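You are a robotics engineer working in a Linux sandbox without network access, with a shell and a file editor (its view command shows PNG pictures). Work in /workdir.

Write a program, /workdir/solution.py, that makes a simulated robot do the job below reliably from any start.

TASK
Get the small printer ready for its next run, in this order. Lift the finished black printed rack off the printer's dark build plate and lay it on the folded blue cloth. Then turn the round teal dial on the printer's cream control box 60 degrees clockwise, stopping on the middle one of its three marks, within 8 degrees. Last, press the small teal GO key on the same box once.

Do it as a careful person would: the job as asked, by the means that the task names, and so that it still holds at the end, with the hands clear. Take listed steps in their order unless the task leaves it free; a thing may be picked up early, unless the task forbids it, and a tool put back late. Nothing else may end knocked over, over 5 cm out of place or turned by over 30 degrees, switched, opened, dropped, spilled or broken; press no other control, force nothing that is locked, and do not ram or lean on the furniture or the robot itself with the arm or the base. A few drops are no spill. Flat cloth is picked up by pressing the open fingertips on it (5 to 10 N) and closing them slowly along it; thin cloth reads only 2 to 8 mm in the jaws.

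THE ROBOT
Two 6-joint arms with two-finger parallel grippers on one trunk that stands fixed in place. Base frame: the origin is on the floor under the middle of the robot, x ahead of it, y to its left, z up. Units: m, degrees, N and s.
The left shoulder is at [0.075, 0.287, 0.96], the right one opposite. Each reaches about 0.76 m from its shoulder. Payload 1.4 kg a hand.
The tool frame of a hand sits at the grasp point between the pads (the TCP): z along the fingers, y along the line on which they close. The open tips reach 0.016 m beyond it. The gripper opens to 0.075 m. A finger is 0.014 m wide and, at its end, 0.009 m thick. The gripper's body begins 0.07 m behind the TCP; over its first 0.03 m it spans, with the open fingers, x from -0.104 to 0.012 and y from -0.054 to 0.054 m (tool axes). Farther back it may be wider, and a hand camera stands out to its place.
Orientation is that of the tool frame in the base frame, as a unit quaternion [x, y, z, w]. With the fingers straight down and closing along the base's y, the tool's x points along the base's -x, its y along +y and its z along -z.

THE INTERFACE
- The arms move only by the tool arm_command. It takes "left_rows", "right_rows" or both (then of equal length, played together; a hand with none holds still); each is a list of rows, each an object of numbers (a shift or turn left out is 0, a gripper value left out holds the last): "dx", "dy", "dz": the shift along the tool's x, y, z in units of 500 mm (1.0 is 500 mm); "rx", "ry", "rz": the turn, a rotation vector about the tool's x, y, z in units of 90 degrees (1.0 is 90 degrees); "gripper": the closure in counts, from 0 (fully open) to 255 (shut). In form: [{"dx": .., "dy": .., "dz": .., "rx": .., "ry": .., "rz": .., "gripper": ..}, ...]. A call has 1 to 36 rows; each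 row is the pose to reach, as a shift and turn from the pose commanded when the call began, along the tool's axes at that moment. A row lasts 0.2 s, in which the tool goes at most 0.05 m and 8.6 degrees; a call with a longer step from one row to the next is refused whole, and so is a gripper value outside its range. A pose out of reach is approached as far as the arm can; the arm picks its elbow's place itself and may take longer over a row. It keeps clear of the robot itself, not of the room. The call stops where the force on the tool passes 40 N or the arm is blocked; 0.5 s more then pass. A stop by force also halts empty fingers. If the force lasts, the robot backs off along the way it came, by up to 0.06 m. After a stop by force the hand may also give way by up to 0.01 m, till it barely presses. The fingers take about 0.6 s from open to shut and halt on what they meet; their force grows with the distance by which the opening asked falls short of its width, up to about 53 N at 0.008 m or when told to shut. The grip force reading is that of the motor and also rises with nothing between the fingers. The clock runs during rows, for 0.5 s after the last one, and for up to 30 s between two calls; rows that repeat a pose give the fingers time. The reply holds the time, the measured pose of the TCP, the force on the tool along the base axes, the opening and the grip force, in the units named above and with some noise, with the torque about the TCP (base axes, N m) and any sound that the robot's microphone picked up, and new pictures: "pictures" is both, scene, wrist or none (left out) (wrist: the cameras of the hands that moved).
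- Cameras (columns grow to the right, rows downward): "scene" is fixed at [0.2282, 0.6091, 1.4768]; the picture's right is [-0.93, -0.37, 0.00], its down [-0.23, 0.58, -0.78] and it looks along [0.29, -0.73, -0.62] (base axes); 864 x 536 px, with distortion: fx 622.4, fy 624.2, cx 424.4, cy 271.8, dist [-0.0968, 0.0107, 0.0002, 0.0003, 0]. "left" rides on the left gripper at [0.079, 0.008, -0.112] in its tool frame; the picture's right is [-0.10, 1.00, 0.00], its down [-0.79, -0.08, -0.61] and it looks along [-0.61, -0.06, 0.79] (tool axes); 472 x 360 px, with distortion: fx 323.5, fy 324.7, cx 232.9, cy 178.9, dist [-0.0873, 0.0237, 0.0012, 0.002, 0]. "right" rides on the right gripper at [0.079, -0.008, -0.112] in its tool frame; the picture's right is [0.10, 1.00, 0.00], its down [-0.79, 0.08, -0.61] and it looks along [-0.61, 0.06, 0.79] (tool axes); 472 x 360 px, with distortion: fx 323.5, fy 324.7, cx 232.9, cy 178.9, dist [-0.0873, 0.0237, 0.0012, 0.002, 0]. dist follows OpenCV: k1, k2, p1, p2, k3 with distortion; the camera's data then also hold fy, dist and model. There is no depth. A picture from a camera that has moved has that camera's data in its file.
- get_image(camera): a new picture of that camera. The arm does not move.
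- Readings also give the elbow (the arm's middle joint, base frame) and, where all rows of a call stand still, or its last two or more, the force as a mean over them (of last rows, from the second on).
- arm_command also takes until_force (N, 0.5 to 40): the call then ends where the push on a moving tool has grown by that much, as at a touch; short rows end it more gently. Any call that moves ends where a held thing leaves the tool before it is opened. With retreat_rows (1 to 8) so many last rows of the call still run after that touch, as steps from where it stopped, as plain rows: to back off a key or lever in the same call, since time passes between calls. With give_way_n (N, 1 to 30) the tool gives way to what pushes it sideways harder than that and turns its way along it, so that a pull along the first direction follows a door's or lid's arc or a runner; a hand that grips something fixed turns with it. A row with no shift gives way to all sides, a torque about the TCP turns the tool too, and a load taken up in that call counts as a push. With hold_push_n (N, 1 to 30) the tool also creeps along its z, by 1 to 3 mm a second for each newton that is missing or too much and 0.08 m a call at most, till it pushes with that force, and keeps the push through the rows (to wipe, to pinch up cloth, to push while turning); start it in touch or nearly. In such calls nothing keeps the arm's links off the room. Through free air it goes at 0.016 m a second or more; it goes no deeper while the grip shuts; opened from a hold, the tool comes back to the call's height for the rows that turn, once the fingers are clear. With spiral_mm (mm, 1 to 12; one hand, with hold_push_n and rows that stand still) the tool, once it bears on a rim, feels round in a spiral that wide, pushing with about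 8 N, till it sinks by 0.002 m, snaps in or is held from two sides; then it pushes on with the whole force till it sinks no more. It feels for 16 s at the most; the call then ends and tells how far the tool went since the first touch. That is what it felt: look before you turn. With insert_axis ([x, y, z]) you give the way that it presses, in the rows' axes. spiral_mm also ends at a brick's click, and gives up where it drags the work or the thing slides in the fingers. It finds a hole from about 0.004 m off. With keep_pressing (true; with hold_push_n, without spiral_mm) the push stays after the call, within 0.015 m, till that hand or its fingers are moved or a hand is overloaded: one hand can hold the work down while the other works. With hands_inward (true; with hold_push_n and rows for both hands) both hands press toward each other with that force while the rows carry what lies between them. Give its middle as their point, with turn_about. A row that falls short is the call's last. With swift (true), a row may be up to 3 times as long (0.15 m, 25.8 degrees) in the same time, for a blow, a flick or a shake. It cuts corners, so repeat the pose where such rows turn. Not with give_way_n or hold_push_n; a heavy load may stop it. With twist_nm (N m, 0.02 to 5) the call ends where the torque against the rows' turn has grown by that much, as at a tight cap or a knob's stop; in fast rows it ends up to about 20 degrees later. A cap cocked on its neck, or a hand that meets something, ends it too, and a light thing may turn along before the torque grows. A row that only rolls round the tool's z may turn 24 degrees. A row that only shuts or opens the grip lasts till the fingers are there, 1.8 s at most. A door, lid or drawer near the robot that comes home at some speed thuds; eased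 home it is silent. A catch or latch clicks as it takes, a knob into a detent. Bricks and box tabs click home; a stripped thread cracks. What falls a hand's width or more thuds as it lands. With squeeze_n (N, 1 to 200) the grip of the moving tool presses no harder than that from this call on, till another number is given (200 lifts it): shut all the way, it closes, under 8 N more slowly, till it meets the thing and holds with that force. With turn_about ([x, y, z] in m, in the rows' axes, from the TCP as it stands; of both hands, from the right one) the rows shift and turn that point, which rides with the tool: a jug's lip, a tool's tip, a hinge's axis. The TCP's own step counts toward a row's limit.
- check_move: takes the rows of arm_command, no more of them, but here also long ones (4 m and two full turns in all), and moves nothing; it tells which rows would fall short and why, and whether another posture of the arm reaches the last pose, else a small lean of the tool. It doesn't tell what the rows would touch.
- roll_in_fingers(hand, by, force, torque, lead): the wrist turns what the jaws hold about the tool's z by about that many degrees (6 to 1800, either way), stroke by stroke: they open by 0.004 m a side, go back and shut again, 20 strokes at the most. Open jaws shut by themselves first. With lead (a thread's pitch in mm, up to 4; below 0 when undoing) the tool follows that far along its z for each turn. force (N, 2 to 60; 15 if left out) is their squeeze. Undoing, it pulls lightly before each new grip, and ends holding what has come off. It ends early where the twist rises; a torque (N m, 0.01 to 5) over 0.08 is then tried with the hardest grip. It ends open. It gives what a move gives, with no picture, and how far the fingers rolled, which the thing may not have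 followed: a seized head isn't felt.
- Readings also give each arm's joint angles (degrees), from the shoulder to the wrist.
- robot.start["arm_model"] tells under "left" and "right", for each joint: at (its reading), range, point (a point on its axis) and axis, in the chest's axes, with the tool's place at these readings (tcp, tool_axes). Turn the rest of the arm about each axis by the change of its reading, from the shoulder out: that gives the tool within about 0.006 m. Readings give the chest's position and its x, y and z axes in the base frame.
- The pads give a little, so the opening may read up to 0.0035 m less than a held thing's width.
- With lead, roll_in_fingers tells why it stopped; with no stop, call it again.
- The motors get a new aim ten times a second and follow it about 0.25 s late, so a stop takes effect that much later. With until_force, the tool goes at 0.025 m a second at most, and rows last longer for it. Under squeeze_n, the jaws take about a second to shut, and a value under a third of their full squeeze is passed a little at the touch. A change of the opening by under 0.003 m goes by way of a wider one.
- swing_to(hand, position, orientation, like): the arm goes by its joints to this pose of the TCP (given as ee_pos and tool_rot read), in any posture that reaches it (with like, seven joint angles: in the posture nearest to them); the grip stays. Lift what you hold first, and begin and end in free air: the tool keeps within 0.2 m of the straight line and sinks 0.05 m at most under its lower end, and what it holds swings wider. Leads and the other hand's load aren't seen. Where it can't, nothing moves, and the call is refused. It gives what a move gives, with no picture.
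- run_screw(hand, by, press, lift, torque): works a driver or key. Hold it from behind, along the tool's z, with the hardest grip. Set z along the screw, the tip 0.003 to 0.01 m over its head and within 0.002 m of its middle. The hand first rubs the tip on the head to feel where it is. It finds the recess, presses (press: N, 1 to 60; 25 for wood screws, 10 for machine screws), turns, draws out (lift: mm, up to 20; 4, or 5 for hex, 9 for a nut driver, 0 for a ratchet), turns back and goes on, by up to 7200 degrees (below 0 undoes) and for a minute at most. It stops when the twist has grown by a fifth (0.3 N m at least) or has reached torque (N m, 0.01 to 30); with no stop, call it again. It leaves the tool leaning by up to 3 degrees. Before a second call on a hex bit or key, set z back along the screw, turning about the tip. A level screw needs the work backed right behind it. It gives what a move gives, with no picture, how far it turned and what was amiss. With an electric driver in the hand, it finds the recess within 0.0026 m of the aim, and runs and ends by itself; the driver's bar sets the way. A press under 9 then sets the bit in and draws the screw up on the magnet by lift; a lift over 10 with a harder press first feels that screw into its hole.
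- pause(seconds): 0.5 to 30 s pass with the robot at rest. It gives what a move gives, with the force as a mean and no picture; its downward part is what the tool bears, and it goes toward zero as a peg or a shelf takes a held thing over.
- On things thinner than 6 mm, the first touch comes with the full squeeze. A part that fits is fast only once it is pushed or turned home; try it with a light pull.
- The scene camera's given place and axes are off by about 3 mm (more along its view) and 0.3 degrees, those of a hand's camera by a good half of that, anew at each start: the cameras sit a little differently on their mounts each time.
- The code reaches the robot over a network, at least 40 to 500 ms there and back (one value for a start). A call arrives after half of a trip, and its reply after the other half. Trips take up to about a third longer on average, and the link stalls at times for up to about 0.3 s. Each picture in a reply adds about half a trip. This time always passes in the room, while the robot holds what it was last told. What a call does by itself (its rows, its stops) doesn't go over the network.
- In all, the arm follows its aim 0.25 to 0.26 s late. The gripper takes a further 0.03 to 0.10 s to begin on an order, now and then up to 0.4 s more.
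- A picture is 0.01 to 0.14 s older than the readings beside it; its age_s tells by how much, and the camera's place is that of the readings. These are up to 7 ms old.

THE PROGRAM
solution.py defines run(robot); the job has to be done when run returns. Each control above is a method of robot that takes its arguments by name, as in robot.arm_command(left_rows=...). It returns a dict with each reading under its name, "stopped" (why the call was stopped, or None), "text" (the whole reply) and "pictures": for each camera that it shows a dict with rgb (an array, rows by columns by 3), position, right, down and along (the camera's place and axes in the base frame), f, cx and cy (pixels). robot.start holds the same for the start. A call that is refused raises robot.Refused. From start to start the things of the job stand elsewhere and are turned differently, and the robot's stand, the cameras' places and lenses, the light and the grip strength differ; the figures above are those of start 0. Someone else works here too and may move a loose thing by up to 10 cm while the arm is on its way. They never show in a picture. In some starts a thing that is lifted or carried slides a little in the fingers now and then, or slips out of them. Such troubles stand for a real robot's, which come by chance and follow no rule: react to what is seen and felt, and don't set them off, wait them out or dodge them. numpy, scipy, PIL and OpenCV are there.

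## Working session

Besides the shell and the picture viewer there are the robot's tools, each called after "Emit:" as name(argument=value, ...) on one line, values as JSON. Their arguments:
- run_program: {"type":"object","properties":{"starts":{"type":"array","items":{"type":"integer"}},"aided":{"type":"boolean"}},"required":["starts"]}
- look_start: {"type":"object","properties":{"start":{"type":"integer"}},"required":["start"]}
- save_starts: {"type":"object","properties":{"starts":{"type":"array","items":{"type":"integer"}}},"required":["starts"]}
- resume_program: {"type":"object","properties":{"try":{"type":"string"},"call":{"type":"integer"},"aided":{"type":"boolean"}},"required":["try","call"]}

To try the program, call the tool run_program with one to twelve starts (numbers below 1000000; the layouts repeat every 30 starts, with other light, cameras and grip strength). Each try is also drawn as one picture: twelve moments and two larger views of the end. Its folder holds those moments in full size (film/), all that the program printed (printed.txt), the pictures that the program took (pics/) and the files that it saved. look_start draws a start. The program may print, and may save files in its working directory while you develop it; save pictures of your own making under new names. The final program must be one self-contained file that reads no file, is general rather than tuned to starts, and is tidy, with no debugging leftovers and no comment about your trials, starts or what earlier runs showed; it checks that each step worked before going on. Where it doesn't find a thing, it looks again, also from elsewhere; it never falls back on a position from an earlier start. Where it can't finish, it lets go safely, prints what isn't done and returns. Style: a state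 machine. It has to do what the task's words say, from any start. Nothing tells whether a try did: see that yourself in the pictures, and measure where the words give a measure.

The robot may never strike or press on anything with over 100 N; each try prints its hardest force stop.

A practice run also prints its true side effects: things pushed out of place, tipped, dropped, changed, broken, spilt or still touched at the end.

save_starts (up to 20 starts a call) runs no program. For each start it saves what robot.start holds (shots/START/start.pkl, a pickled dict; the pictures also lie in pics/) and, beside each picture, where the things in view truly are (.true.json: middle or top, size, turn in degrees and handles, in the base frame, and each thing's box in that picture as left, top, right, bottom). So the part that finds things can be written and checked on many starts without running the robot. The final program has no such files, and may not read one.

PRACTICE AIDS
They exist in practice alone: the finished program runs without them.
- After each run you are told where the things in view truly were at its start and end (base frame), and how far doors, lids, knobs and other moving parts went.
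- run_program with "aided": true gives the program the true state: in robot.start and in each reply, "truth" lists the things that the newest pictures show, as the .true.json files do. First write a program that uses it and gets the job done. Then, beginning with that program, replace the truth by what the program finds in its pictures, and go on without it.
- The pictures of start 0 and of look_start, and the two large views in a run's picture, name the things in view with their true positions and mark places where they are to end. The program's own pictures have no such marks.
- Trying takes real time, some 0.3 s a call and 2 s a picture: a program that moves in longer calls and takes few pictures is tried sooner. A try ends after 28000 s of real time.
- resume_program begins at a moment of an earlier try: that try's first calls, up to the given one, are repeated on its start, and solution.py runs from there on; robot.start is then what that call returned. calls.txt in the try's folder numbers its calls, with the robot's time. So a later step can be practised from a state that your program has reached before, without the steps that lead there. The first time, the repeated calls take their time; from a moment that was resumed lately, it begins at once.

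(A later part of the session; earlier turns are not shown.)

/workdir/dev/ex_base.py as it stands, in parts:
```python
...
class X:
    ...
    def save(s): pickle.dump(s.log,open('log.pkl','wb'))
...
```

Emit:
run_program(starts=[1200,1233,1264,1295,1326,1358,1390,1421,1452,1483,1515,1546], aided=false)

```text
start 1200: the program ran to its end; ended at 264 s after 148 calls; force stops 0; side effects: none; picture: runs/056_start1200/film.png
truly, at the start (base frame, m): printed tool rack middle [0.755, -0.063, 0.86], turned 45.0 degrees; folded cleaning cloth middle [0.454, 0.126, 0.77], turned -104.0 degrees; small printer dial middle [0.57, 0.017, 0.803], turned to 0.0 degrees (shut 0.0, open 120.0); go key middle [0.597, -0.023, 0.794], slid to -0.0 (shut 0.0, open 0.002); small printer type key middle [0.62, -0.004, 0.805], slid to -0.0 (shut 0.0, open 0.002); usb stick middle [0.403, 0.424, 0.764], turned -25.0 degrees; small printer feed tube middle [0.691, 0.157, 1.117]
truly, at the end (base frame, m): printed tool rack middle [0.451, 0.132, 0.79], turned 32.0 degrees; folded cleaning cloth middle [0.454, 0.126, 0.77], turned -104.0 degrees; small printer dial middle [0.57, 0.017, 0.803], turned to 58.7 degrees (shut 0.0, open 120.0); go key middle [0.597, -0.023, 0.794], slid to -0.0 (shut 0.0, open 0.002); usb stick middle [0.403, 0.424, 0.764], turned -25.0 degrees; brass nozzle middle [0.454, 0.475, 0.769], turned -45.0 degrees; nozzle dish middle [0.463, 0.484, 0.767], turned 45.0 degrees; brass nozzle middle [0.471, 0.492, 0.769], turned -45.0 degrees; printed sensor case middle [0.509, 0.559, 0.768], turned -54.0 degrees; crimson pla spool middle [0.59, 0.378, 0.81], turned -25.0 degrees
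truly, parts that move: small printer dial turns from 0 (shut) to 120 (open) degrees: 0 at the start, 0 to 58.8 on the way, 58.7 at the end; go key slides from 0 (shut) to 2 (open) mm: -0 at the start, -0 to 1.7 on the way, -0 at the end; small printer type key slides from 0 (shut) to 2 (open) mm: -0 at the start, -0 to -0 on the way, -0 at the end; small printer bed slides from 0 (shut) to 170 (open) mm: 0 at the start, 0 to 0.1 on the way, 0.1 at the end; small printer head slides from -15 (shut) to 210 (open) mm: 0 at the start, 0 to 0 on the way, 0 at the end; small printer power switch turns from -12 (shut) to 12 (open) degrees: 12 at the start, 12 to 12 on the way, 12 at the end; small printer beam slides from -80 (shut) to 80 (open) mm: 0 at the start, 0 to 0 on the way, 0 at the end; small printer spool turntable turns from 0 (shut) to 360 (open) degrees: -0 at the start, -0 to -0 on the way, -0 at the end
pick_rack: the rack is no longer where it was
The printer is ready.

start 1233: the program ran to its end; ended at 186 s after 102 calls; force stops 0; side effects: none; picture: runs/056_start1233/film.png
truly, at the start (base frame, m): printed tool rack middle [0.684, -0.063, 0.86], turned 45.0 degrees; folded cleaning cloth middle [0.317, 0.23, 0.77], turned -46.0 degrees; small printer dial middle [0.499, 0.017, 0.803], turned to 0.0 degrees (shut 0.0, open 120.0); go key middle [0.527, -0.023, 0.794], slid to -0.0 (shut 0.0, open 0.002); small printer feed tube middle [0.62, 0.158, 1.117]; usb stick middle [0.332, 0.424, 0.764], turned -25.0 degrees; crimson pla spool middle [0.52, 0.379, 0.81], turned -25.0 degrees; small printer type key middle [0.549, -0.003, 0.805], slid to -0.0 (shut 0.0, open 0.002); small printer spool turntable middle [0.52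, 0.379, 0.778], turned to -0.0 degrees (shut 0.0, open 360.0); brass nozzle middle [0.383, 0.475, 0.769], turned -45.0 degrees; nozzle dish middle [0.392, 0.485, 0.767], turned 45.0 degrees; small printer head cable middle [0.696, 0.137, 1.186]; small printer head middle [0.717, 0.073, 0.984], slid to 0.0 (shut -0.015, open 0.21)
truly, at the end (base frame, m): printed tool rack middle [0.323, 0.233, 0.79], turned 91.0 degrees; folded cleaning cloth middle [0.317, 0.23, 0.77], turned -46.0 degrees; small printer dial middle [0.499, 0.017, 0.803], turned to 59.5 degrees (shut 0.0, open 120.0); go key middle [0.527, -0.023, 0.794], slid to -0.0 (shut 0.0, open 0.002); usb stick middle [0.332, 0.424, 0.764], turned -25.0 degrees; art brush middle [0.175, 0.571, 0.765], turned -43.0 degrees; printed enclosure middle [0.314, 0.555, 0.771], turned -45.0 degrees; marker pen middle [0.18, 0.605, 0.769], turned -48.0 degrees; brass nozzle middle [0.383, 0.475, 0.769], turned -45.0 degrees; nozzle dish middle [0.392, 0.485, 0.767], turned 45.0 degrees; printed plaque middle [0.231, 0.634, 0.767], turned -45.0 degrees; dryer dial middle [0.334, 0.634, 0.784], turned to 0.0 degrees (shut 0.0, open 120.0); printed sensor case middle [0.438, 0.559, 0.768], turned -54.0 degrees; filler tin middle [0.162, 0.707, 0.771], turned -45.0 degrees; filler tin lid middle [0.094, 0.681, 0.762], turned -20.0 degrees; crimson pla spool middle [0.52, 0.379, 0.81], turned -25.0 degrees
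truly, parts that move: small printer dial turns from 0 (shut) to 120 (open) degrees: 0 at the start, 0 to 59.5 on the way, 59.5 at the end; go key slides from 0 (shut) to 2 (open) mm: -0 at the start, -0 to 1.8 on the way, -0 at the end; small printer type key slides from 0 (shut) to 2 (open) mm: -0 at the start, -0 to -0 on the way, -0 at the end; small printer spool turntable turns from 0 (shut) to 360 (open) degrees: -0 at the start, -0 to -0 on the way, -0 at the end; small printer head slides from -15 (shut) to 210 (open) mm: 0 at the start, 0 to 0 on the way, 0 at the end; dryer dial turns from 0 (shut) to 120 (open) degrees: 0 at the start, 0 to 0 on the way, 0 at the end; small printer bed slides from 0 (shut) to 170 (open) mm: 0 at the start, 0 to 0.3 on the way, 0.3 at the end; small printer beam slides from -80 (shut) to 80 (open) mm: 0 at the start, 0 to 0 on the way, 0 at the end
The printer is ready.

start 1264: the program ran to its end; ended at 211 s after 110 calls; force stops 0; side effects: none; picture: runs/056_start1264/film.png
truly, at the start (base frame, m): printed tool rack middle [0.755, -0.134, 0.86], turned 45.0 degrees; folded cleaning cloth middle [0.404, 0.096, 0.77], turned -49.0 degrees; small printer dial middle [0.57, -0.053, 0.803], turned to 0.0 degrees (shut 0.0, open 120.0); go key middle [0.597, -0.094, 0.794], slid to -0.0 (shut 0.0, open 0.002); small printer type key middle [0.62, -0.074, 0.805], slid to -0.0 (shut 0.0, open 0.002); usb stick middle [0.403, 0.354, 0.764], turned -25.0 degrees; small printer feed tube middle [0.691, 0.087, 1.117]
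truly, at the end (base frame, m): printed tool rack middle [0.412, 0.093, 0.79], turned 77.0 degrees; folded cleaning cloth middle [0.404, 0.096, 0.77], turned -49.0 degrees; small printer dial middle [0.57, -0.053, 0.803], turned to 59.6 degrees (shut 0.0, open 120.0); go key middle [0.597, -0.094, 0.794], slid to -0.0 (shut 0.0, open 0.002); art brush middle [0.246, 0.501, 0.765], turned -43.0 degrees; marker pen middle [0.251, 0.534, 0.769], turned -48.0 degrees; printed plaque middle [0.302, 0.564, 0.767], turned -45.0 degrees; filler tin lid middle [0.165, 0.61, 0.762], turned -20.0 degrees; printed enclosure middle [0.385, 0.485, 0.771], turned -45.0 degrees; filler tin middle [0.233, 0.636, 0.771], turned -45.0 degrees; dryer start key middle [0.365, 0.612, 0.786], slid to -0.0 (shut 0.0, open 0.002); dryer dial middle [0.404, 0.563, 0.784], turned to 0.0 degrees (shut 0.0, open 120.0); bench scale tare button middle [0.109, 0.668, 0.779], slid to -0.0 (shut 0.0, open 0.002); usb stick middle [0.403, 0.354, 0.764], turned -25.0 degrees; dryer lid middle [0.442, 0.712, 0.884], turned to -0.0 degrees (shut 0.0, open 95.0); nozzle dish middle [0.463, 0.414, 0.767], turned 45.0 degrees
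truly, parts that move: small printer dial turns from 0 (shut) to 120 (open) degrees: 0 at the start, 0 to 59.6 on the way, 59.6 at the end; go key slides from 0 (shut) to 2 (open) mm: -0 at the start, -0 to 1.7 on the way, -0 at the end; small printer type key slides from 0 (shut) to 2 (open) mm: -0 at the start, -0 to -0 on the way, -0 at the end; dryer start key slides from 0 (shut) to 2 (open) mm: -0 at the start, -0 to -0 on the way, -0 at the end; dryer dial turns from 0 (shut) to 120 (open) degrees: 0 at the start, 0 to 0 on the way, 0 at the end; bench scale tare button slides from 0 (shut) to 2 (open) mm: -0 at the start, -0 to -0 on the way, -0 at the end; dryer lid turns from 0 (shut) to 95 (open) degrees: -0 at the start, -0 to -0 on the way, -0 at the end; small printer head slides from -15 (shut) to 210 (open) mm: 0 at the start, 0 to 0 on the way, 0 at the end
The printer is ready.

start 1295: the program ran to its end; ended at 242 s after 116 calls; force stops 0; side effects: none; picture: runs/056_start1295/film.png
truly, at the start (base frame, m): printed tool rack middle [0.71, -0.1, 0.86], turned -38.0 degrees; folded cleaning cloth middle [0.399, 0.171, 0.77], turned -178.0 degrees; small printer dial middle [0.57, 0.017, 0.803], turned to 0.0 degrees (shut 0.0, open 120.0); go key middle [0.597, -0.023, 0.794], slid to -0.0 (shut 0.0, open 0.002); usb stick middle [0.403, 0.424, 0.764], turned -25.0 degrees; small printer feed tube middle [0.691, 0.158, 1.117]; small printer type key middle [0.62, -0.003, 0.805], slid to -0.0 (shut 0.0, open 0.002); crimson pla spool middle [0.59, 0.379, 0.81], turned -25.0 degrees; brass nozzle middle [0.454, 0.475, 0.769], turned -45.0 degrees
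truly, at the end (base frame, m): printed tool rack middle [0.405, 0.186, 0.79], turned 44.0 degrees; folded cleaning cloth middle [0.399, 0.171, 0.77], turned -178.0 degrees; small printer dial middle [0.57, 0.017, 0.803], turned to 59.6 degrees (shut 0.0, open 120.0); go key middle [0.597, -0.023, 0.794], slid to -0.0 (shut 0.0, open 0.002); art brush middle [0.246, 0.571, 0.765], turned -43.0 degrees; marker pen middle [0.251, 0.605, 0.769], turned -48.0 degrees; printed enclosure middle [0.385, 0.555, 0.771], turned -45.0 degrees; usb stick middle [0.403, 0.424, 0.764], turned -25.0 degrees; printed plaque middle [0.302, 0.634, 0.767], turned -45.0 degrees; brass nozzle middle [0.454, 0.475, 0.769], turned -45.0 degrees; filler tin lid middle [0.164, 0.681, 0.762], turned -20.0 degrees; dryer dial middle [0.404, 0.634, 0.784], turned to 0.0 degrees (shut 0.0, open 120.0); nozzle dish middle [0.463, 0.485, 0.767], turned 45.0 degrees; filler tin middle [0.233, 0.707, 0.771], turned -45.0 degrees; dryer start key middle [0.365, 0.683, 0.786], slid to -0.0 (shut 0.0, open 0.002); bench scale tare button middle [0.109, 0.738, 0.779], slid to -0.0 (shut 0.0, open 0.002)
truly, parts that move: small printer dial turns from 0 (shut) to 120 (open) degrees: 0 at the start, 0 to 59.6 on the way, 59.6 at the end; go key slides from 0 (shut) to 2 (open) mm: -0 at the start, -0 to 1.2 on the way, -0 at the end; small printer type key slides from 0 (shut) to 2 (open) mm: -0 at the start, -0 to -0 on the way, -0 at the end; dryer lid turns from 0 (shut) to 95 (open) degrees: -0 at the start, -0 to -0 on the way, -0 at the end; small printer power switch turns from -12 (shut) to 12 (open) degrees: 12 at the start, 12 to 12 on the way, 12 at the end; small printer bed slides from 0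 (shut) to 170 (open) mm: 0 at the start, 0 to 0 on the way, 0 at the end; small printer head slides from -15 (shut) to 210 (open) mm: 0 at the start, 0 to 0 on the way, 0 at the end; small printer beam slides from -80 (shut) to 80 (open) mm: 0 at the start, 0 to 0 on the way, 0 at the end
The printer is ready.

start 1326: the program ran to its end; ended at 353 s after 143 calls; force stops 0; side effects: none; picture: runs/056_start1326/film.png
truly, at the start (base frame, m): printed tool rack middle [0.7, -0.168, 0.86], turned 132.0 degrees; folded cleaning cloth middle [0.412, 0.069, 0.77], turned 126.0 degrees; small printer dial middle [0.57, -0.053, 0.803], turned to 0.0 degrees (shut 0.0, open 120.0); go key middle [0.597, -0.094, 0.794], slid to -0.0 (shut 0.0, open 0.002); usb stick middle [0.403, 0.354, 0.764], turned -25.0 degrees; printed enclosure middle [0.385, 0.485, 0.771], turned -45.0 degrees; nozzle dish middle [0.463, 0.414, 0.767], turned 45.0 degrees; art brush middle [0.246, 0.501, 0.765], turned -43.0 degrees; marker pen middle [0.251, 0.534, 0.769], turned -48.0 degrees; crimson pla spool middle [0.59, 0.308, 0.81], turned -25.0 degrees; dryer dial middle [0.404, 0.563, 0.784], turned to 0.0 degrees (shut 0.0, open 120.0); printed plaque middle [0.302, 0.564, 0.767], turned -45.0 degrees; printed sensor case middle [0.509, 0.488, 0.768], turned -54.0 degrees; dryer start key middle [0.365, 0.612, 0.786], slid to -0.0 (shut 0.0, open 0.002); small printer type key middle [0.62, -0.074, 0.805], slid to -0.0 (shut 0.0, open 0.002); glue stick middle [0.534, 0.569, 0.808], turned -45.0 degrees
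truly, at the end (base frame, m): printed tool rack middle [0.418, 0.072, 0.79], turned -100.0 degrees; folded cleaning cloth middle [0.411, 0.069, 0.77], turned 126.0 degrees; small printer dial middle [0.57, -0.053, 0.803], turned to 59.2 degrees (shut 0.0, open 120.0); go key middle [0.597, -0.094, 0.794], slid to -0.0 (shut 0.0, open 0.002); art brush middle [0.246, 0.501, 0.765], turned -43.0 degrees; marker pen middle [0.251, 0.534, 0.769], turned -48.0 degrees; printed plaque middle [0.302, 0.564, 0.767], turned -45.0 degrees; printed enclosure middle [0.385, 0.485, 0.771], turned -45.0 degrees; filler tin lid middle [0.165, 0.61, 0.762], turned -20.0 degrees; filler tin middle [0.233, 0.636, 0.771], turned -45.0 degrees; dryer dial middle [0.404, 0.563, 0.784], turned to 0.0 degrees (shut 0.0, open 120.0); dryer start key middle [0.365, 0.612, 0.786], slid to -0.0 (shut 0.0, open 0.002); usb stick middle [0.403, 0.354, 0.764], turned -25.0 degrees; bench scale tare button middle [0.109, 0.668, 0.779], slid to -0.0 (shut 0.0, open 0.002); nozzle dish middle [0.463, 0.414, 0.767], turned 45.0 degrees; dryer lid middle [0.442, 0.712, 0.884], turned to -0.0 degrees (shut 0.0, open 95.0)
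truly, parts that move: small printer dial turns from 0 (shut) to 120 (open) degrees: 0 at the start, 0 to 59.2 on the way, 59.2 at the end; go key slides from 0 (shut) to 2 (open) mm: -0 at the start, -0 to 2 on the way, -0 at the end; dryer dial turns from 0 (shut) to 120 (open) degrees: 0 at the start, 0 to 0 on the way, 0 at the end; dryer start key slides from 0 (shut) to 2 (open) mm: -0 at the start, -0 to -0 on the way, -0 at the end; small printer type key slides from 0 (shut) to 2 (open) mm: -0 at the start, -0 to -0 on the way, -0 at the end; bench scale tare button slides from 0 (shut) to 2 (open) mm: -0 at the start, -0 to -0 on the way, -0 at the end; dryer lid turns from 0 (shut) to 95 (open) degrees: -0 at the start, -0 to -0 on the way, -0 at the end; small printer bed slides from 0 (shut) to 170 (open) mm: 0 at the start, 0 to 0.1 on the way, 0.1 at the end
lay_rack: the right arm was stopped: stopped in row 11 (right hand): the held thing left the tool; the commanded pose is now the measured one
The printer is ready.

start 1358: the program ran to its end; ended at 188 s after 102 calls; force stops 0; side effects: none; picture: runs/056_start1358/film.png
truly, at the start (base frame, m): printed tool rack middle [0.688, -0.208, 0.86], turned 139.0 degrees; folded cleaning cloth middle [0.395, 0.039, 0.77], turned 76.0 degrees; small printer dial middle [0.535, -0.089, 0.803], turned to 0.0 degrees (shut 0.0, open 120.0); go key middle [0.562, -0.129, 0.794], slid to -0.0 (shut 0.0, open 0.002); usb stick middle [0.368, 0.318, 0.764], turned -25.0 degrees; brass nozzle middle [0.419, 0.369, 0.769], turned -45.0 degrees; printed enclosure middle [0.35, 0.449, 0.771], turned -45.0 degrees; nozzle dish middle [0.428, 0.378, 0.767], turned 45.0 degrees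; brass nozzle middle [0.436, 0.386, 0.769], turned -45.0 degrees; art brush middle [0.211, 0.465, 0.765], turned -43.0 degrees; crimson pla spool middle [0.555, 0.272, 0.81], turned -25.0 degrees; marker pen middle [0.216, 0.499, 0.769], turned -48.0 degrees; dryer dial middle [0.369, 0.528, 0.784], turned to 0.0 degrees (shut 0.0, open 120.0); printed sensor case middle [0.474, 0.453, 0.768], turned -54.0 degrees; printed plaque middle [0.267, 0.528, 0.767], turned -45.0 degrees; dryer start key middle [0.33, 0.577, 0.786], slid to -0.0 (shut 0.0, open 0.002)
truly, at the end (base frame, m): printed tool rack middle [0.404, 0.046, 0.79], turned -157.0 degrees; folded cleaning cloth middle [0.395, 0.039, 0.77], turned 76.0 degrees; small printer dial middle [0.535, -0.089, 0.803], turned to 59.1 degrees (shut 0.0, open 120.0); go key middle [0.562, -0.129, 0.794], slid to -0.0 (shut 0.0, open 0.002); marker pen middle [0.216, 0.499, 0.769], turned -48.0 degrees; art brush middle [0.211, 0.465, 0.765], turned -43.0 degrees; printed plaque middle [0.267, 0.528, 0.767], turned -45.0 degrees; printed enclosure middle [0.35, 0.449, 0.771], turned -45.0 degrees; dryer start key middle [0.33, 0.577, 0.786], slid to -0.0 (shut 0.0, open 0.002); filler tin middle [0.198, 0.601, 0.771], turned -45.0 degrees; dryer dial middle [0.369, 0.528, 0.784], turned to 0.0 degrees (shut 0.0, open 120.0); filler tin lid middle [0.129, 0.575, 0.762], turned -20.0 degrees; dryer lid middle [0.407, 0.676, 0.884], turned to -0.0 degrees (shut 0.0, open 95.0); usb stick middle [0.368, 0.318, 0.764], turned -25.0 degrees; bench scale tare button middle [0.074, 0.632, 0.779], slid to -0.0 (shut 0.0, open 0.002); brass nozzle middle [0.419, 0.369, 0.769], turned -45.0 degrees
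truly, parts that move: small printer dial turns from 0 (shut) to 120 (open) degrees: 0 at the start, 0 to 59.1 on the way, 59.1 at the end; go key slides from 0 (shut) to 2 (open) mm: -0 at the start, -0 to 2 on the way, -0 at the end; dryer dial turns from 0 (shut) to 120 (open) degrees: 0 at the start, 0 to 0 on the way, 0 at the end; dryer start key slides from 0 (shut) to 2 (open) mm: -0 at the start, -0 to -0 on the way, -0 at the end; dryer lid turns from 0 (shut) to 95 (open) degrees: -0 at the start, -0 to -0 on the way, -0 at the end; bench scale tare button slides from 0 (shut) to 2 (open) mm: -0 at the start, -0 to -0 on the way, -0 at the end; small printer type key slides from 0 (shut) to 2 (open) mm: -0 at the start, -0 to -0 on the way, -0 at the end; small printer bed slides from 0 (shut) to 170 (open) mm: 0 at the start, 0 to 0.3 on the way, 0.3 at the end
The printer is ready.

start 1390: the program ran to its end; ended at 308 s after 144 calls; force stops 0; side effects: none; picture: runs/056_start1390/film.png
truly, at the start (base frame, m): printed tool rack middle [0.684, -0.134, 0.86], turned 45.0 degrees; folded cleaning cloth middle [0.373, 0.081, 0.77], turned 88.0 degrees; small printer dial middle [0.5, -0.053, 0.803], turned to 0.0 degrees (shut 0.0, open 120.0); go key middle [0.527, -0.094, 0.794], slid to -0.0 (shut 0.0, open 0.002); small printer type key middle [0.549, -0.074, 0.805], slid to -0.0 (shut 0.0, open 0.002); small printer feed tube middle [0.62, 0.087, 1.117]; usb stick middle [0.332, 0.354, 0.764], turned -25.0 degrees; crimson pla spool middle [0.52, 0.308, 0.81], turned -25.0 degrees
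truly, at the end (base frame, m): printed tool rack middle [0.369, 0.09, 0.79], turned 45.0 degrees; folded cleaning cloth middle [0.373, 0.081, 0.77], turned 88.0 degrees; small printer dial middle [0.5, -0.053, 0.803], turned to 59.3 degrees (shut 0.0, open 120.0); go key middle [0.527, -0.094, 0.794], slid to -0.0 (shut 0.0, open 0.002); art brush middle [0.175, 0.501, 0.765], turned -43.0 degrees; marker pen middle [0.18, 0.534, 0.769], turned -48.0 degrees; printed enclosure middle [0.314, 0.484, 0.771], turned -45.0 degrees; printed plaque middle [0.231, 0.564, 0.767], turned -45.0 degrees; dryer dial middle [0.334, 0.563, 0.784], turned to 0.0 degrees (shut 0.0, open 120.0); dryer start key middle [0.294, 0.612, 0.786], slid to -0.0 (shut 0.0, open 0.002); usb stick middle [0.332, 0.354, 0.764], turned -25.0 degrees; filler tin middle [0.162, 0.636, 0.771], turned -45.0 degrees; filler tin lid middle [0.094, 0.61, 0.762], turned -20.0 degrees; nozzle dish middle [0.392, 0.414, 0.767], turned 45.0 degrees; dryer lid middle [0.372, 0.712, 0.884], turned to -0.0 degrees (shut 0.0, open 95.0); printed sensor case middle [0.438, 0.488, 0.768], turned -54.0 degrees
truly, parts that move: small printer dial turns from 0 (shut) to 120 (open) degrees: 0 at the start, 0 to 59.4 on the way, 59.3 at the end; go key slides from 0 (shut) to 2 (open) mm: -0 at the start, -0 to 1.6 on the way, -0 at the end; small printer type key slides from 0 (shut) to 2 (open) mm: -0 at the start, -0 to -0 on the way, -0 at the end; dryer dial turns from 0 (shut) to 120 (open) degrees: 0 at the start, 0 to 0 on the way, 0 at the end; dryer start key slides from 0 (shut) to 2 (open) mm: -0 at the start, -0 to -0 on the way, -0 at the end; dryer lid turns from 0 (shut) to 95 (open) degrees: -0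 at the start, -0 to -0 on the way, -0 at the end; small printer bed slides from 0 (shut) to 170 (open) mm: 0 at the start, 0 to 0.2 on the way, 0.2 at the end; small printer head slides from -15 (shut) to 210 (open) mm: 0 at the start, 0 to 0 on the way, 0 at the end
pick_rack: the rack is no longer where it was
The printer is ready.

start 1421: the program ran to its end; ended at 284 s after 138 calls; force stops 0; side effects: none; picture: runs/056_start1421/film.png
truly, at the start (base frame, m): printed tool rack middle [0.719, -0.028, 0.86], turned 45.0 degrees; folded cleaning cloth middle [0.393, 0.221, 0.77], turned -43.0 degrees; small printer dial middle [0.535, 0.053, 0.803], turned to 0.0 degrees (shut 0.0, open 120.0); go key middle [0.562, 0.012, 0.794], slid to -0.0 (shut 0.0, open 0.002); small printer feed tube middle [0.655, 0.193, 1.117]; small printer type key middle [0.585, 0.032, 0.805], slid to -0.0 (shut 0.0, open 0.002); usb stick middle [0.368, 0.46, 0.764], turned -25.0 degrees; crimson pla spool middle [0.555, 0.414, 0.81], turned -25.0 degrees; small printer bed middle [0.752, -0.035, 0.837], slid to 0.0 (shut 0.0, open 0.17); slate build plate middle [0.756, -0.037, 0.849], turned -45.0 degrees
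truly, at the end (base frame, m): printed tool rack middle [0.395, 0.226, 0.79], turned 60.0 degrees; folded cleaning cloth middle [0.393, 0.221, 0.77], turned -43.0 degrees; small printer dial middle [0.535, 0.053, 0.803], turned to 59.8 degrees (shut 0.0, open 120.0); go key middle [0.562, 0.012, 0.794], slid to -0.0 (shut 0.0, open 0.002); art brush middle [0.211, 0.607, 0.765], turned -43.0 degrees; usb stick middle [0.368, 0.46, 0.764], turned -25.0 degrees; printed enclosure middle [0.35, 0.59, 0.771], turned -45.0 degrees; marker pen middle [0.216, 0.64, 0.769], turned -48.0 degrees; printed plaque middle [0.267, 0.67, 0.767], turned -45.0 degrees; nozzle dish middle [0.428, 0.52, 0.767], turned 45.0 degrees; dryer dial middle [0.369, 0.669, 0.784], turned to 0.0 degrees (shut 0.0, open 120.0); dryer start key middle [0.33, 0.718, 0.786], slid to -0.0 (shut 0.0, open 0.002); filler tin lid middle [0.129, 0.716, 0.762], turned -20.0 degrees; filler tin middle [0.198, 0.742, 0.771], turned -45.0 degrees; printed sensor case middle [0.474, 0.594, 0.768], turned -54.0 degrees; crimson pla spool middle [0.555, 0.414, 0.81], turned -25.0 degrees
truly, parts that move: small printer dial turns from 0 (shut) to 120 (open) degrees: 0 at the start, 0 to 59.8 on the way, 59.8 at the end; go key slides from 0 (shut) to 2 (open) mm: -0 at the start, -0 to 2 on the way, -0 at the end; small printer type key slides from 0 (shut) to 2 (open) mm: -0 at the start, -0 to -0 on the way, -0 at the end; small printer bed slides from 0 (shut) to 170 (open) mm: 0 at the start, 0 to 0.1 on the way, 0.1 at the end; dryer dial turns from 0 (shut) to 120 (open) degrees: 0 at the start, 0 to 0 on the way, 0 at the end; dryer start key slides from 0 (shut) to 2 (open) mm: -0 at the start, -0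 to -0 on the way, -0 at the end; small printer head slides from -15 (shut) to 210 (open) mm: 0 at the start, 0 to 0 on the way, 0 at the end; small printer beam slides from -80 (shut) to 80 (open) mm: 0 at the start, 0 to 0 on the way, 0 at the end
lay_rack: the right arm was stopped: stopped in row 10 (right hand): the held thing left the tool; the commanded pose is now the measured one
The printer is ready.

start 1452: the program ran to its end; ended at 202 s after 113 calls; force stops 0; side effects: none; picture: runs/056_start1452/film.png
truly, at the start (base frame, m): printed tool rack middle [0.755, -0.134, 0.86], turned 45.0 degrees; folded cleaning cloth middle [0.414, 0.069, 0.77], turned 82.0 degrees; small printer dial middle [0.57, -0.053, 0.803], turned to 0.0 degrees (shut 0.0, open 120.0); go key middle [0.597, -0.094, 0.794], slid to -0.0 (shut 0.0, open 0.002); usb stick middle [0.403, 0.354, 0.764], turned -25.0 degrees; printed enclosure middle [0.385, 0.484, 0.771], turned -45.0 degrees; nozzle dish middle [0.463, 0.414, 0.767], turned 45.0 degrees; art brush middle [0.246, 0.501, 0.765], turned -43.0 degrees; marker pen middle [0.251, 0.534, 0.769], turned -48.0 degrees; crimson pla spool middle [0.59, 0.308, 0.81], turned -25.0 degrees; printed plaque middle [0.302, 0.564, 0.767], turned -45.0 degrees; dryer dial middle [0.404, 0.563, 0.784], turned to 0.0 degrees (shut 0.0, open 120.0); printed sensor case middle [0.509, 0.488, 0.768], turned -54.0 degrees; dryer start key middle [0.365, 0.612, 0.786], slid to -0.0 (shut 0.0, open 0.002); glue stick middle [0.534, 0.569, 0.808], turned -45.0 degrees; filler tin middle [0.233, 0.636, 0.771], turned -45.0 degrees
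truly, at the end (base frame, m): printed tool rack middle [0.411, 0.062, 0.79], turned 36.0 degrees; folded cleaning cloth middle [0.414, 0.069, 0.77], turned 82.0 degrees; small printer dial middle [0.57, -0.053, 0.803], turned to 59.3 degrees (shut 0.0, open 120.0); go key middle [0.597, -0.094, 0.794], slid to -0.0 (shut 0.0, open 0.002); art brush middle [0.246, 0.501, 0.765], turned -43.0 degrees; marker pen middle [0.251, 0.534, 0.769], turned -48.0 degrees; printed plaque middle [0.302, 0.564, 0.767], turned -45.0 degrees; printed enclosure middle [0.385, 0.484, 0.771], turned -45.0 degrees; filler tin lid middle [0.165, 0.61, 0.762], turned -20.0 degrees; filler tin middle [0.233, 0.636, 0.771], turned -45.0 degrees; dryer start key middle [0.365, 0.612, 0.786], slid to -0.0 (shut 0.0, open 0.002); dryer dial middle [0.404, 0.563, 0.784], turned to 0.0 degrees (shut 0.0, open 120.0); usb stick middle [0.403, 0.354, 0.764], turned -25.0 degrees; bench scale tare button middle [0.109, 0.668, 0.779], slid to -0.0 (shut 0.0, open 0.002); nozzle dish middle [0.463, 0.414, 0.767], turned 45.0 degrees; dryer lid middle [0.443, 0.711, 0.884], turned to -0.0 degrees (shut 0.0, open 95.0)
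truly, parts that move: small printer dial turns from 0 (shut) to 120 (open) degrees: 0 at the start, 0 to 59.3 on the way, 59.3 at the end; go key slides from 0 (shut) to 2 (open) mm: -0 at the start, -0 to 1.7 on the way, -0 at the end; dryer dial turns from 0 (shut) to 120 (open) degrees: 0 at the start, 0 to 0 on the way, 0 at the end; dryer start key slides from 0 (shut) to 2 (open) mm: -0 at the start, -0 to -0 on the way, -0 at the end; bench scale tare button slides from 0 (shut) to 2 (open) mm: -0 at the start, -0 to -0 on the way, -0 at the end; dryer lid turns from 0 (shut) to 95 (open) degrees: -0 at the start, -0 to -0 on the way, -0 at the end; small printer type key slides from 0 (shut) to 2 (open) mm: -0 at the start, -0 to -0 on the way, -0 at the end; small printer head slides from -15 (shut) to 210 (open) mm: 0 at the start, 0 to 0 on the way, 0 at the end
The printer is ready.

start 1483: the program ran to its end; ended at 339 s after 142 calls; force stops 0; side effects: none; picture: runs/056_start1483/film.png
truly, at the start (base frame, m): printed tool rack middle [0.657, -0.185, 0.86], turned -43.0 degrees; folded cleaning cloth middle [0.355, 0.064, 0.77], turned -154.0 degrees; small printer dial middle [0.5, -0.053, 0.803], turned to 0.0 degrees (shut 0.0, open 120.0); go key middle [0.527, -0.094, 0.794], slid to -0.0 (shut 0.0, open 0.002); small printer type key middle [0.549, -0.074, 0.805], slid to -0.0 (shut 0.0, open 0.002); small printer feed tube middle [0.62, 0.087, 1.117]; usb stick middle [0.332, 0.354, 0.764], turned -25.0 degrees; crimson pla spool middle [0.52, 0.308, 0.81], turned -25.0 degrees; nozzle dish middle [0.392, 0.414, 0.767], turned 45.0 degrees
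truly, at the end (base frame, m): printed tool rack middle [0.366, 0.074, 0.79], turned 74.0 degrees; folded cleaning cloth middle [0.355, 0.064, 0.77], turned -154.0 degrees; small printer dial middle [0.5, -0.053, 0.803], turned to 59.1 degrees (shut 0.0, open 120.0); go key middle [0.527, -0.094, 0.794], slid to -0.0 (shut 0.0, open 0.002); art brush middle [0.175, 0.501, 0.765], turned -43.0 degrees; printed enclosure middle [0.314, 0.484, 0.771], turned -45.0 degrees; marker pen middle [0.18, 0.534, 0.769], turned -48.0 degrees; printed plaque middle [0.231, 0.564, 0.767], turned -45.0 degrees; dryer dial middle [0.334, 0.563, 0.784], turned to 0.0 degrees (shut 0.0, open 120.0); dryer start key middle [0.294, 0.612, 0.786], slid to -0.0 (shut 0.0, open 0.002); usb stick middle [0.332, 0.354, 0.764], turned -25.0 degrees; nozzle dish middle [0.392, 0.414, 0.767], turned 45.0 degrees; filler tin middle [0.162, 0.636, 0.771], turned -45.0 degrees; filler tin lid middle [0.094, 0.61, 0.762], turned -20.0 degrees; dryer lid middle [0.372, 0.712, 0.884], turned to -0.0 degrees (shut 0.0, open 95.0); printed sensor case middle [0.438, 0.488, 0.768], turned -54.0 degrees
truly, parts that move: small printer dial turns from 0 (shut) to 120 (open) degrees: 0 at the start, 0 to 59.1 on the way, 59.1 at the end; go key slides from 0 (shut) to 2 (open) mm: -0 at the start, -0 to 2 on the way, -0 at the end; small printer type key slides from 0 (shut) to 2 (open) mm: -0 at the start, -0 to -0 on the way, -0 at the end; dryer dial turns from 0 (shut) to 120 (open) degrees: 0 at the start, 0 to 0 on the way, 0 at the end; dryer start key slides from 0 (shut) to 2 (open) mm: -0 at the start, -0 to -0 on the way, -0 at the end; dryer lid turns from 0 (shut) to 95 (open) degrees: -0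 at the start, -0 to -0 on the way, -0 at the end; small printer bed slides from 0 (shut) to 170 (open) mm: 0 at the start, 0 to 0.3 on the way, 0.3 at the end; small printer head slides from -15 (shut) to 210 (open) mm: 0 at the start, 0 to 0 on the way, -0 at the end
pick_rack: the right arm was stopped: stopped in row 8 (right hand): the held thing left the tool; the commanded pose is now the measured one
The printer is ready.

start 1515: the program ran to its end; ended at 208 s after 107 calls; force stops 0; side effects: none; picture: runs/056_start1515/film.png
truly, at the start (base frame, m): printed tool rack middle [0.79, -0.099, 0.86], turned 45.0 degrees; folded cleaning cloth middle [0.38, 0.168, 0.77], turned 43.0 degrees; small printer dial middle [0.606, -0.018, 0.803], turned to 0.0 degrees (shut 0.0, open 120.0); go key middle [0.633, -0.059, 0.794], slid to -0.0 (shut 0.0, open 0.002); usb stick middle [0.438, 0.389, 0.764], turned -25.0 degrees
truly, at the end (base frame, m): printed tool rack middle [0.386, 0.171, 0.79], turned 92.0 degrees; folded cleaning cloth middle [0.38, 0.168, 0.77], turned 43.0 degrees; small printer dial middle [0.606, -0.018, 0.803], turned to 58.6 degrees (shut 0.0, open 120.0); go key middle [0.633, -0.059, 0.794], slid to -0.0 (shut 0.0, open 0.002); art brush middle [0.281, 0.536, 0.765], turned -43.0 degrees; marker pen middle [0.286, 0.569, 0.769], turned -48.0 degrees; printed plaque middle [0.337, 0.599, 0.767], turned -45.0 degrees; filler tin lid middle [0.2, 0.646, 0.762], turned -20.0 degrees; printed enclosure middle [0.421, 0.52, 0.771], turned -45.0 degrees; filler tin middle [0.269, 0.672, 0.771], turned -45.0 degrees; usb stick middle [0.438, 0.389, 0.764], turned -25.0 degrees; bench scale tare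 button middle [0.144, 0.703, 0.779], slid to -0.0 (shut 0.0, open 0.002); dryer dial middle [0.44, 0.598, 0.784], turned to 0.0 degrees (shut 0.0, open 120.0); nozzle dish middle [0.499, 0.449, 0.767], turned 45.0 degrees; dryer lid middle [0.478, 0.747, 0.884], turned to -0.0 degrees (shut 0.0, open 95.0); printed sensor case middle [0.544, 0.523, 0.768], turned -54.0 degrees
truly, parts that move: small printer dial turns from 0 (shut) to 120 (open) degrees: 0 at the start, 0 to 58.6 on the way, 58.6 at the end; go key slides from 0 (shut) to 2 (open) mm: -0 at the start, -0 to 2 on the way, -0 at the end; bench scale tare button slides from 0 (shut) to 2 (open) mm: -0 at the start, -0 to -0 on the way, -0 at the end; dryer dial turns from 0 (shut) to 120 (open) degrees: 0 at the start, 0 to 0 on the way, 0 at the end; dryer lid turns from 0 (shut) to 95 (open) degrees: -0 at the start, -0 to -0 on the way, -0 at the end; small printer type key slides from 0 (shut) to 2 (open) mm: -0 at the start, -0 to -0 on the way, -0 at the end; small printer bed slides from 0 (shut) to 170 (open) mm: 0 at the start, 0 to 0.1 on the way, 0.1 at the end; small printer head slides from -15 (shut) to 210 (open) mm: 0 at the start, 0 to 0 on the way, 0 at the end
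The printer is ready.

start 1546: the program ran to its end; ended at 222 s after 117 calls; force stops 0; side effects: none; picture: runs/056_start1546/film.png
truly, at the start (base frame, m): printed tool rack middle [0.716, -0.114, 0.86], turned 141.0 degrees; folded cleaning cloth middle [0.362, 0.214, 0.77], turned -179.0 degrees; small printer dial middle [0.57, 0.017, 0.803], turned to 0.0 degrees (shut 0.0, open 120.0); go key middle [0.597, -0.023, 0.794], slid to -0.0 (shut 0.0, open 0.002); usb stick middle [0.403, 0.424, 0.764], turned -25.0 degrees; small printer feed tube middle [0.691, 0.158, 1.117]; small printer type key middle [0.62, -0.003, 0.805], slid to -0.0 (shut 0.0, open 0.002); crimson pla spool middle [0.59, 0.379, 0.81], turned -25.0 degrees
truly, at the end (base frame, m): printed tool rack middle [0.385, 0.199, 0.79], turned -139.0 degrees; folded cleaning cloth middle [0.362, 0.214, 0.77], turned -179.0 degrees; small printer dial middle [0.57, 0.017, 0.803], turned to 59.7 degrees (shut 0.0, open 120.0); go key middle [0.597, -0.023, 0.794], slid to -0.0 (shut 0.0, open 0.002); art brush middle [0.246, 0.571, 0.765], turned -43.0 degrees; marker pen middle [0.251, 0.605, 0.769], turned -48.0 degrees; printed enclosure middle [0.385, 0.555, 0.771], turned -45.0 degrees; usb stick middle [0.403, 0.424, 0.764], turned -25.0 degrees; printed plaque middle [0.302, 0.634, 0.767], turned -45.0 degrees; filler tin lid middle [0.164, 0.681, 0.762], turned -20.0 degrees; dryer dial middle [0.404, 0.634, 0.784], turned to 0.0 degrees (shut 0.0, open 120.0); nozzle dish middle [0.463, 0.485, 0.767], turned 45.0 degrees; filler tin middle [0.233, 0.707, 0.771], turned -45.0 degrees; dryer start key middle [0.365, 0.683, 0.786], slid to -0.0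 (shut 0.0, open 0.002); printed sensor case middle [0.509, 0.559, 0.768], turned -54.0 degrees; dryer lid middle [0.442, 0.782, 0.884], turned to -0.0 degrees (shut 0.0, open 95.0)
truly, parts that move: small printer dial turns from 0 (shut) to 120 (open) degrees: 0 at the start, 0 to 59.9 on the way, 59.7 at the end; go key slides from 0 (shut) to 2 (open) mm: -0 at the start, -0 to 2 on the way, -0 at the end; small printer type key slides from 0 (shut) to 2 (open) mm: -0 at the start, -0 to -0 on the way, -0 at the end; dryer dial turns from 0 (shut) to 120 (open) degrees: 0 at the start, 0 to 0 on the way, 0 at the end; dryer start key slides from 0 (shut) to 2 (open) mm: -0 at the start, -0 to -0 on the way, -0 at the end; dryer lid turns from 0 (shut) to 95 (open) degrees: -0 at the start, -0 to -0 on the way, -0 at the end; small printer power switch turns from -12 (shut) to 12 (open) degrees: 12 at the start, 12 to 12 on the way, 12 at the end; small printer head slides from -15 (shut) to 210 (open) mm: 0 at the start, 0 to 0 on the way, 0 at the end
The printer is ready.
```

```bash
cd /workdir; ls runs/056_start1295 runs/056_start1295/pics; tail -25 runs/056_start1295/calls.txt | cut -c1-220
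```

```text
runs/056_start1295:
calls.txt
film
film.png
pics
printed.txt
solution.py

runs/056_start1295/pics:
000_left.json
000_left.png
000_right.json
000_right.png
000_scene.json
000_scene.png
002_scene.json
002_scene.png
007_right.json
007_right.png
013_right.json
013_right.png
017_right.json
017_right.png
020_right.json
020_right.png
023_scene.json
023_scene.png
026_right.json
026_right.png
029_scene.json
029_scene.png
033_right.json
033_right.png
039_right.json
039_right.png
055_scene.json
055_scene.png
056_right.json
056_right.png
070_scene.json
070_scene.png
071_right.json
071_right.png
083_right.json
083_right.png
085_scene.json
085_scene.png
088_right.json
088_right.png
115_right.json
115_right.png
119_right.json
119_right.png
136_right.json
136_right.png
141_right.json
141_right.png
92 191.7 s pause
93 192.1 s get_image
94 194.9 s arm_command
95 196.4 s pause
96 196.8 s get_image
97 198.9 s arm_command
98 203.0 s arm_command
99 207.1 s arm_command
100 208.4 s arm_command
101 210.3 s arm_command
102 211.6 s arm_command
103 213.0 s arm_command
104 214.3 s arm_command
105 215.6 s arm_command
106 216.9 s arm_command
107 219.3 s arm_command
108 222.4 s arm_command
109 224.1 s arm_command
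110 225.5 s pause
111 225.9 s get_image
112 230.7 s arm_command
113 235.1 s arm_command
114 236.5 s pause
115 236.9 s get_image
116 242.2 s arm_command
```

View /workdir/runs/056_start1546/film.png

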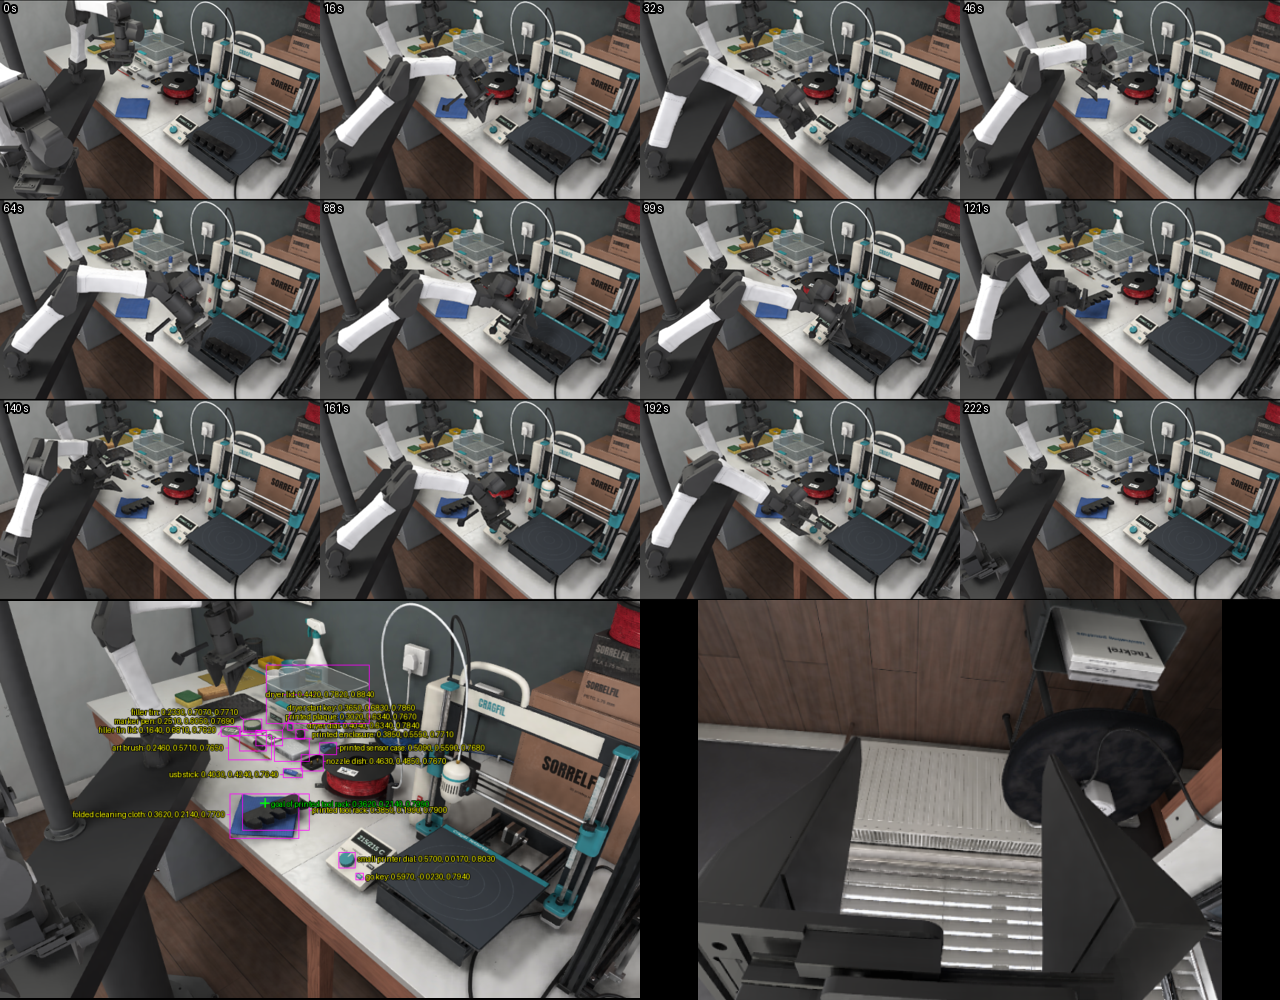

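```bash
cd /workdir; python - <<'E'
import glob,os
from PIL import Image, ImageDraw
rows=[]
runs=sorted(glob.glob('runs/056_start*'))
W,H=314,240
M=Image.new('RGB',(W*6,H*4))
for i,r in enumerate(runs):
    ps=sorted(p for p in glob.glob(r+'/pics/*.png') if 'scene' not in p)
    for k,p in enumerate(ps[-2:]):
        im=Image.open(p).convert('RGB').resize((W,H))
        ImageDraw.Draw(im).text((4,4),r[-4:]+(' before',' after')[k],fill=(255,255,0))
        M.paste(im,(W*((i%3)*2+k),H*(i//3)))
M.save('dev/m056.png')
E
```

```text
(no output)
```

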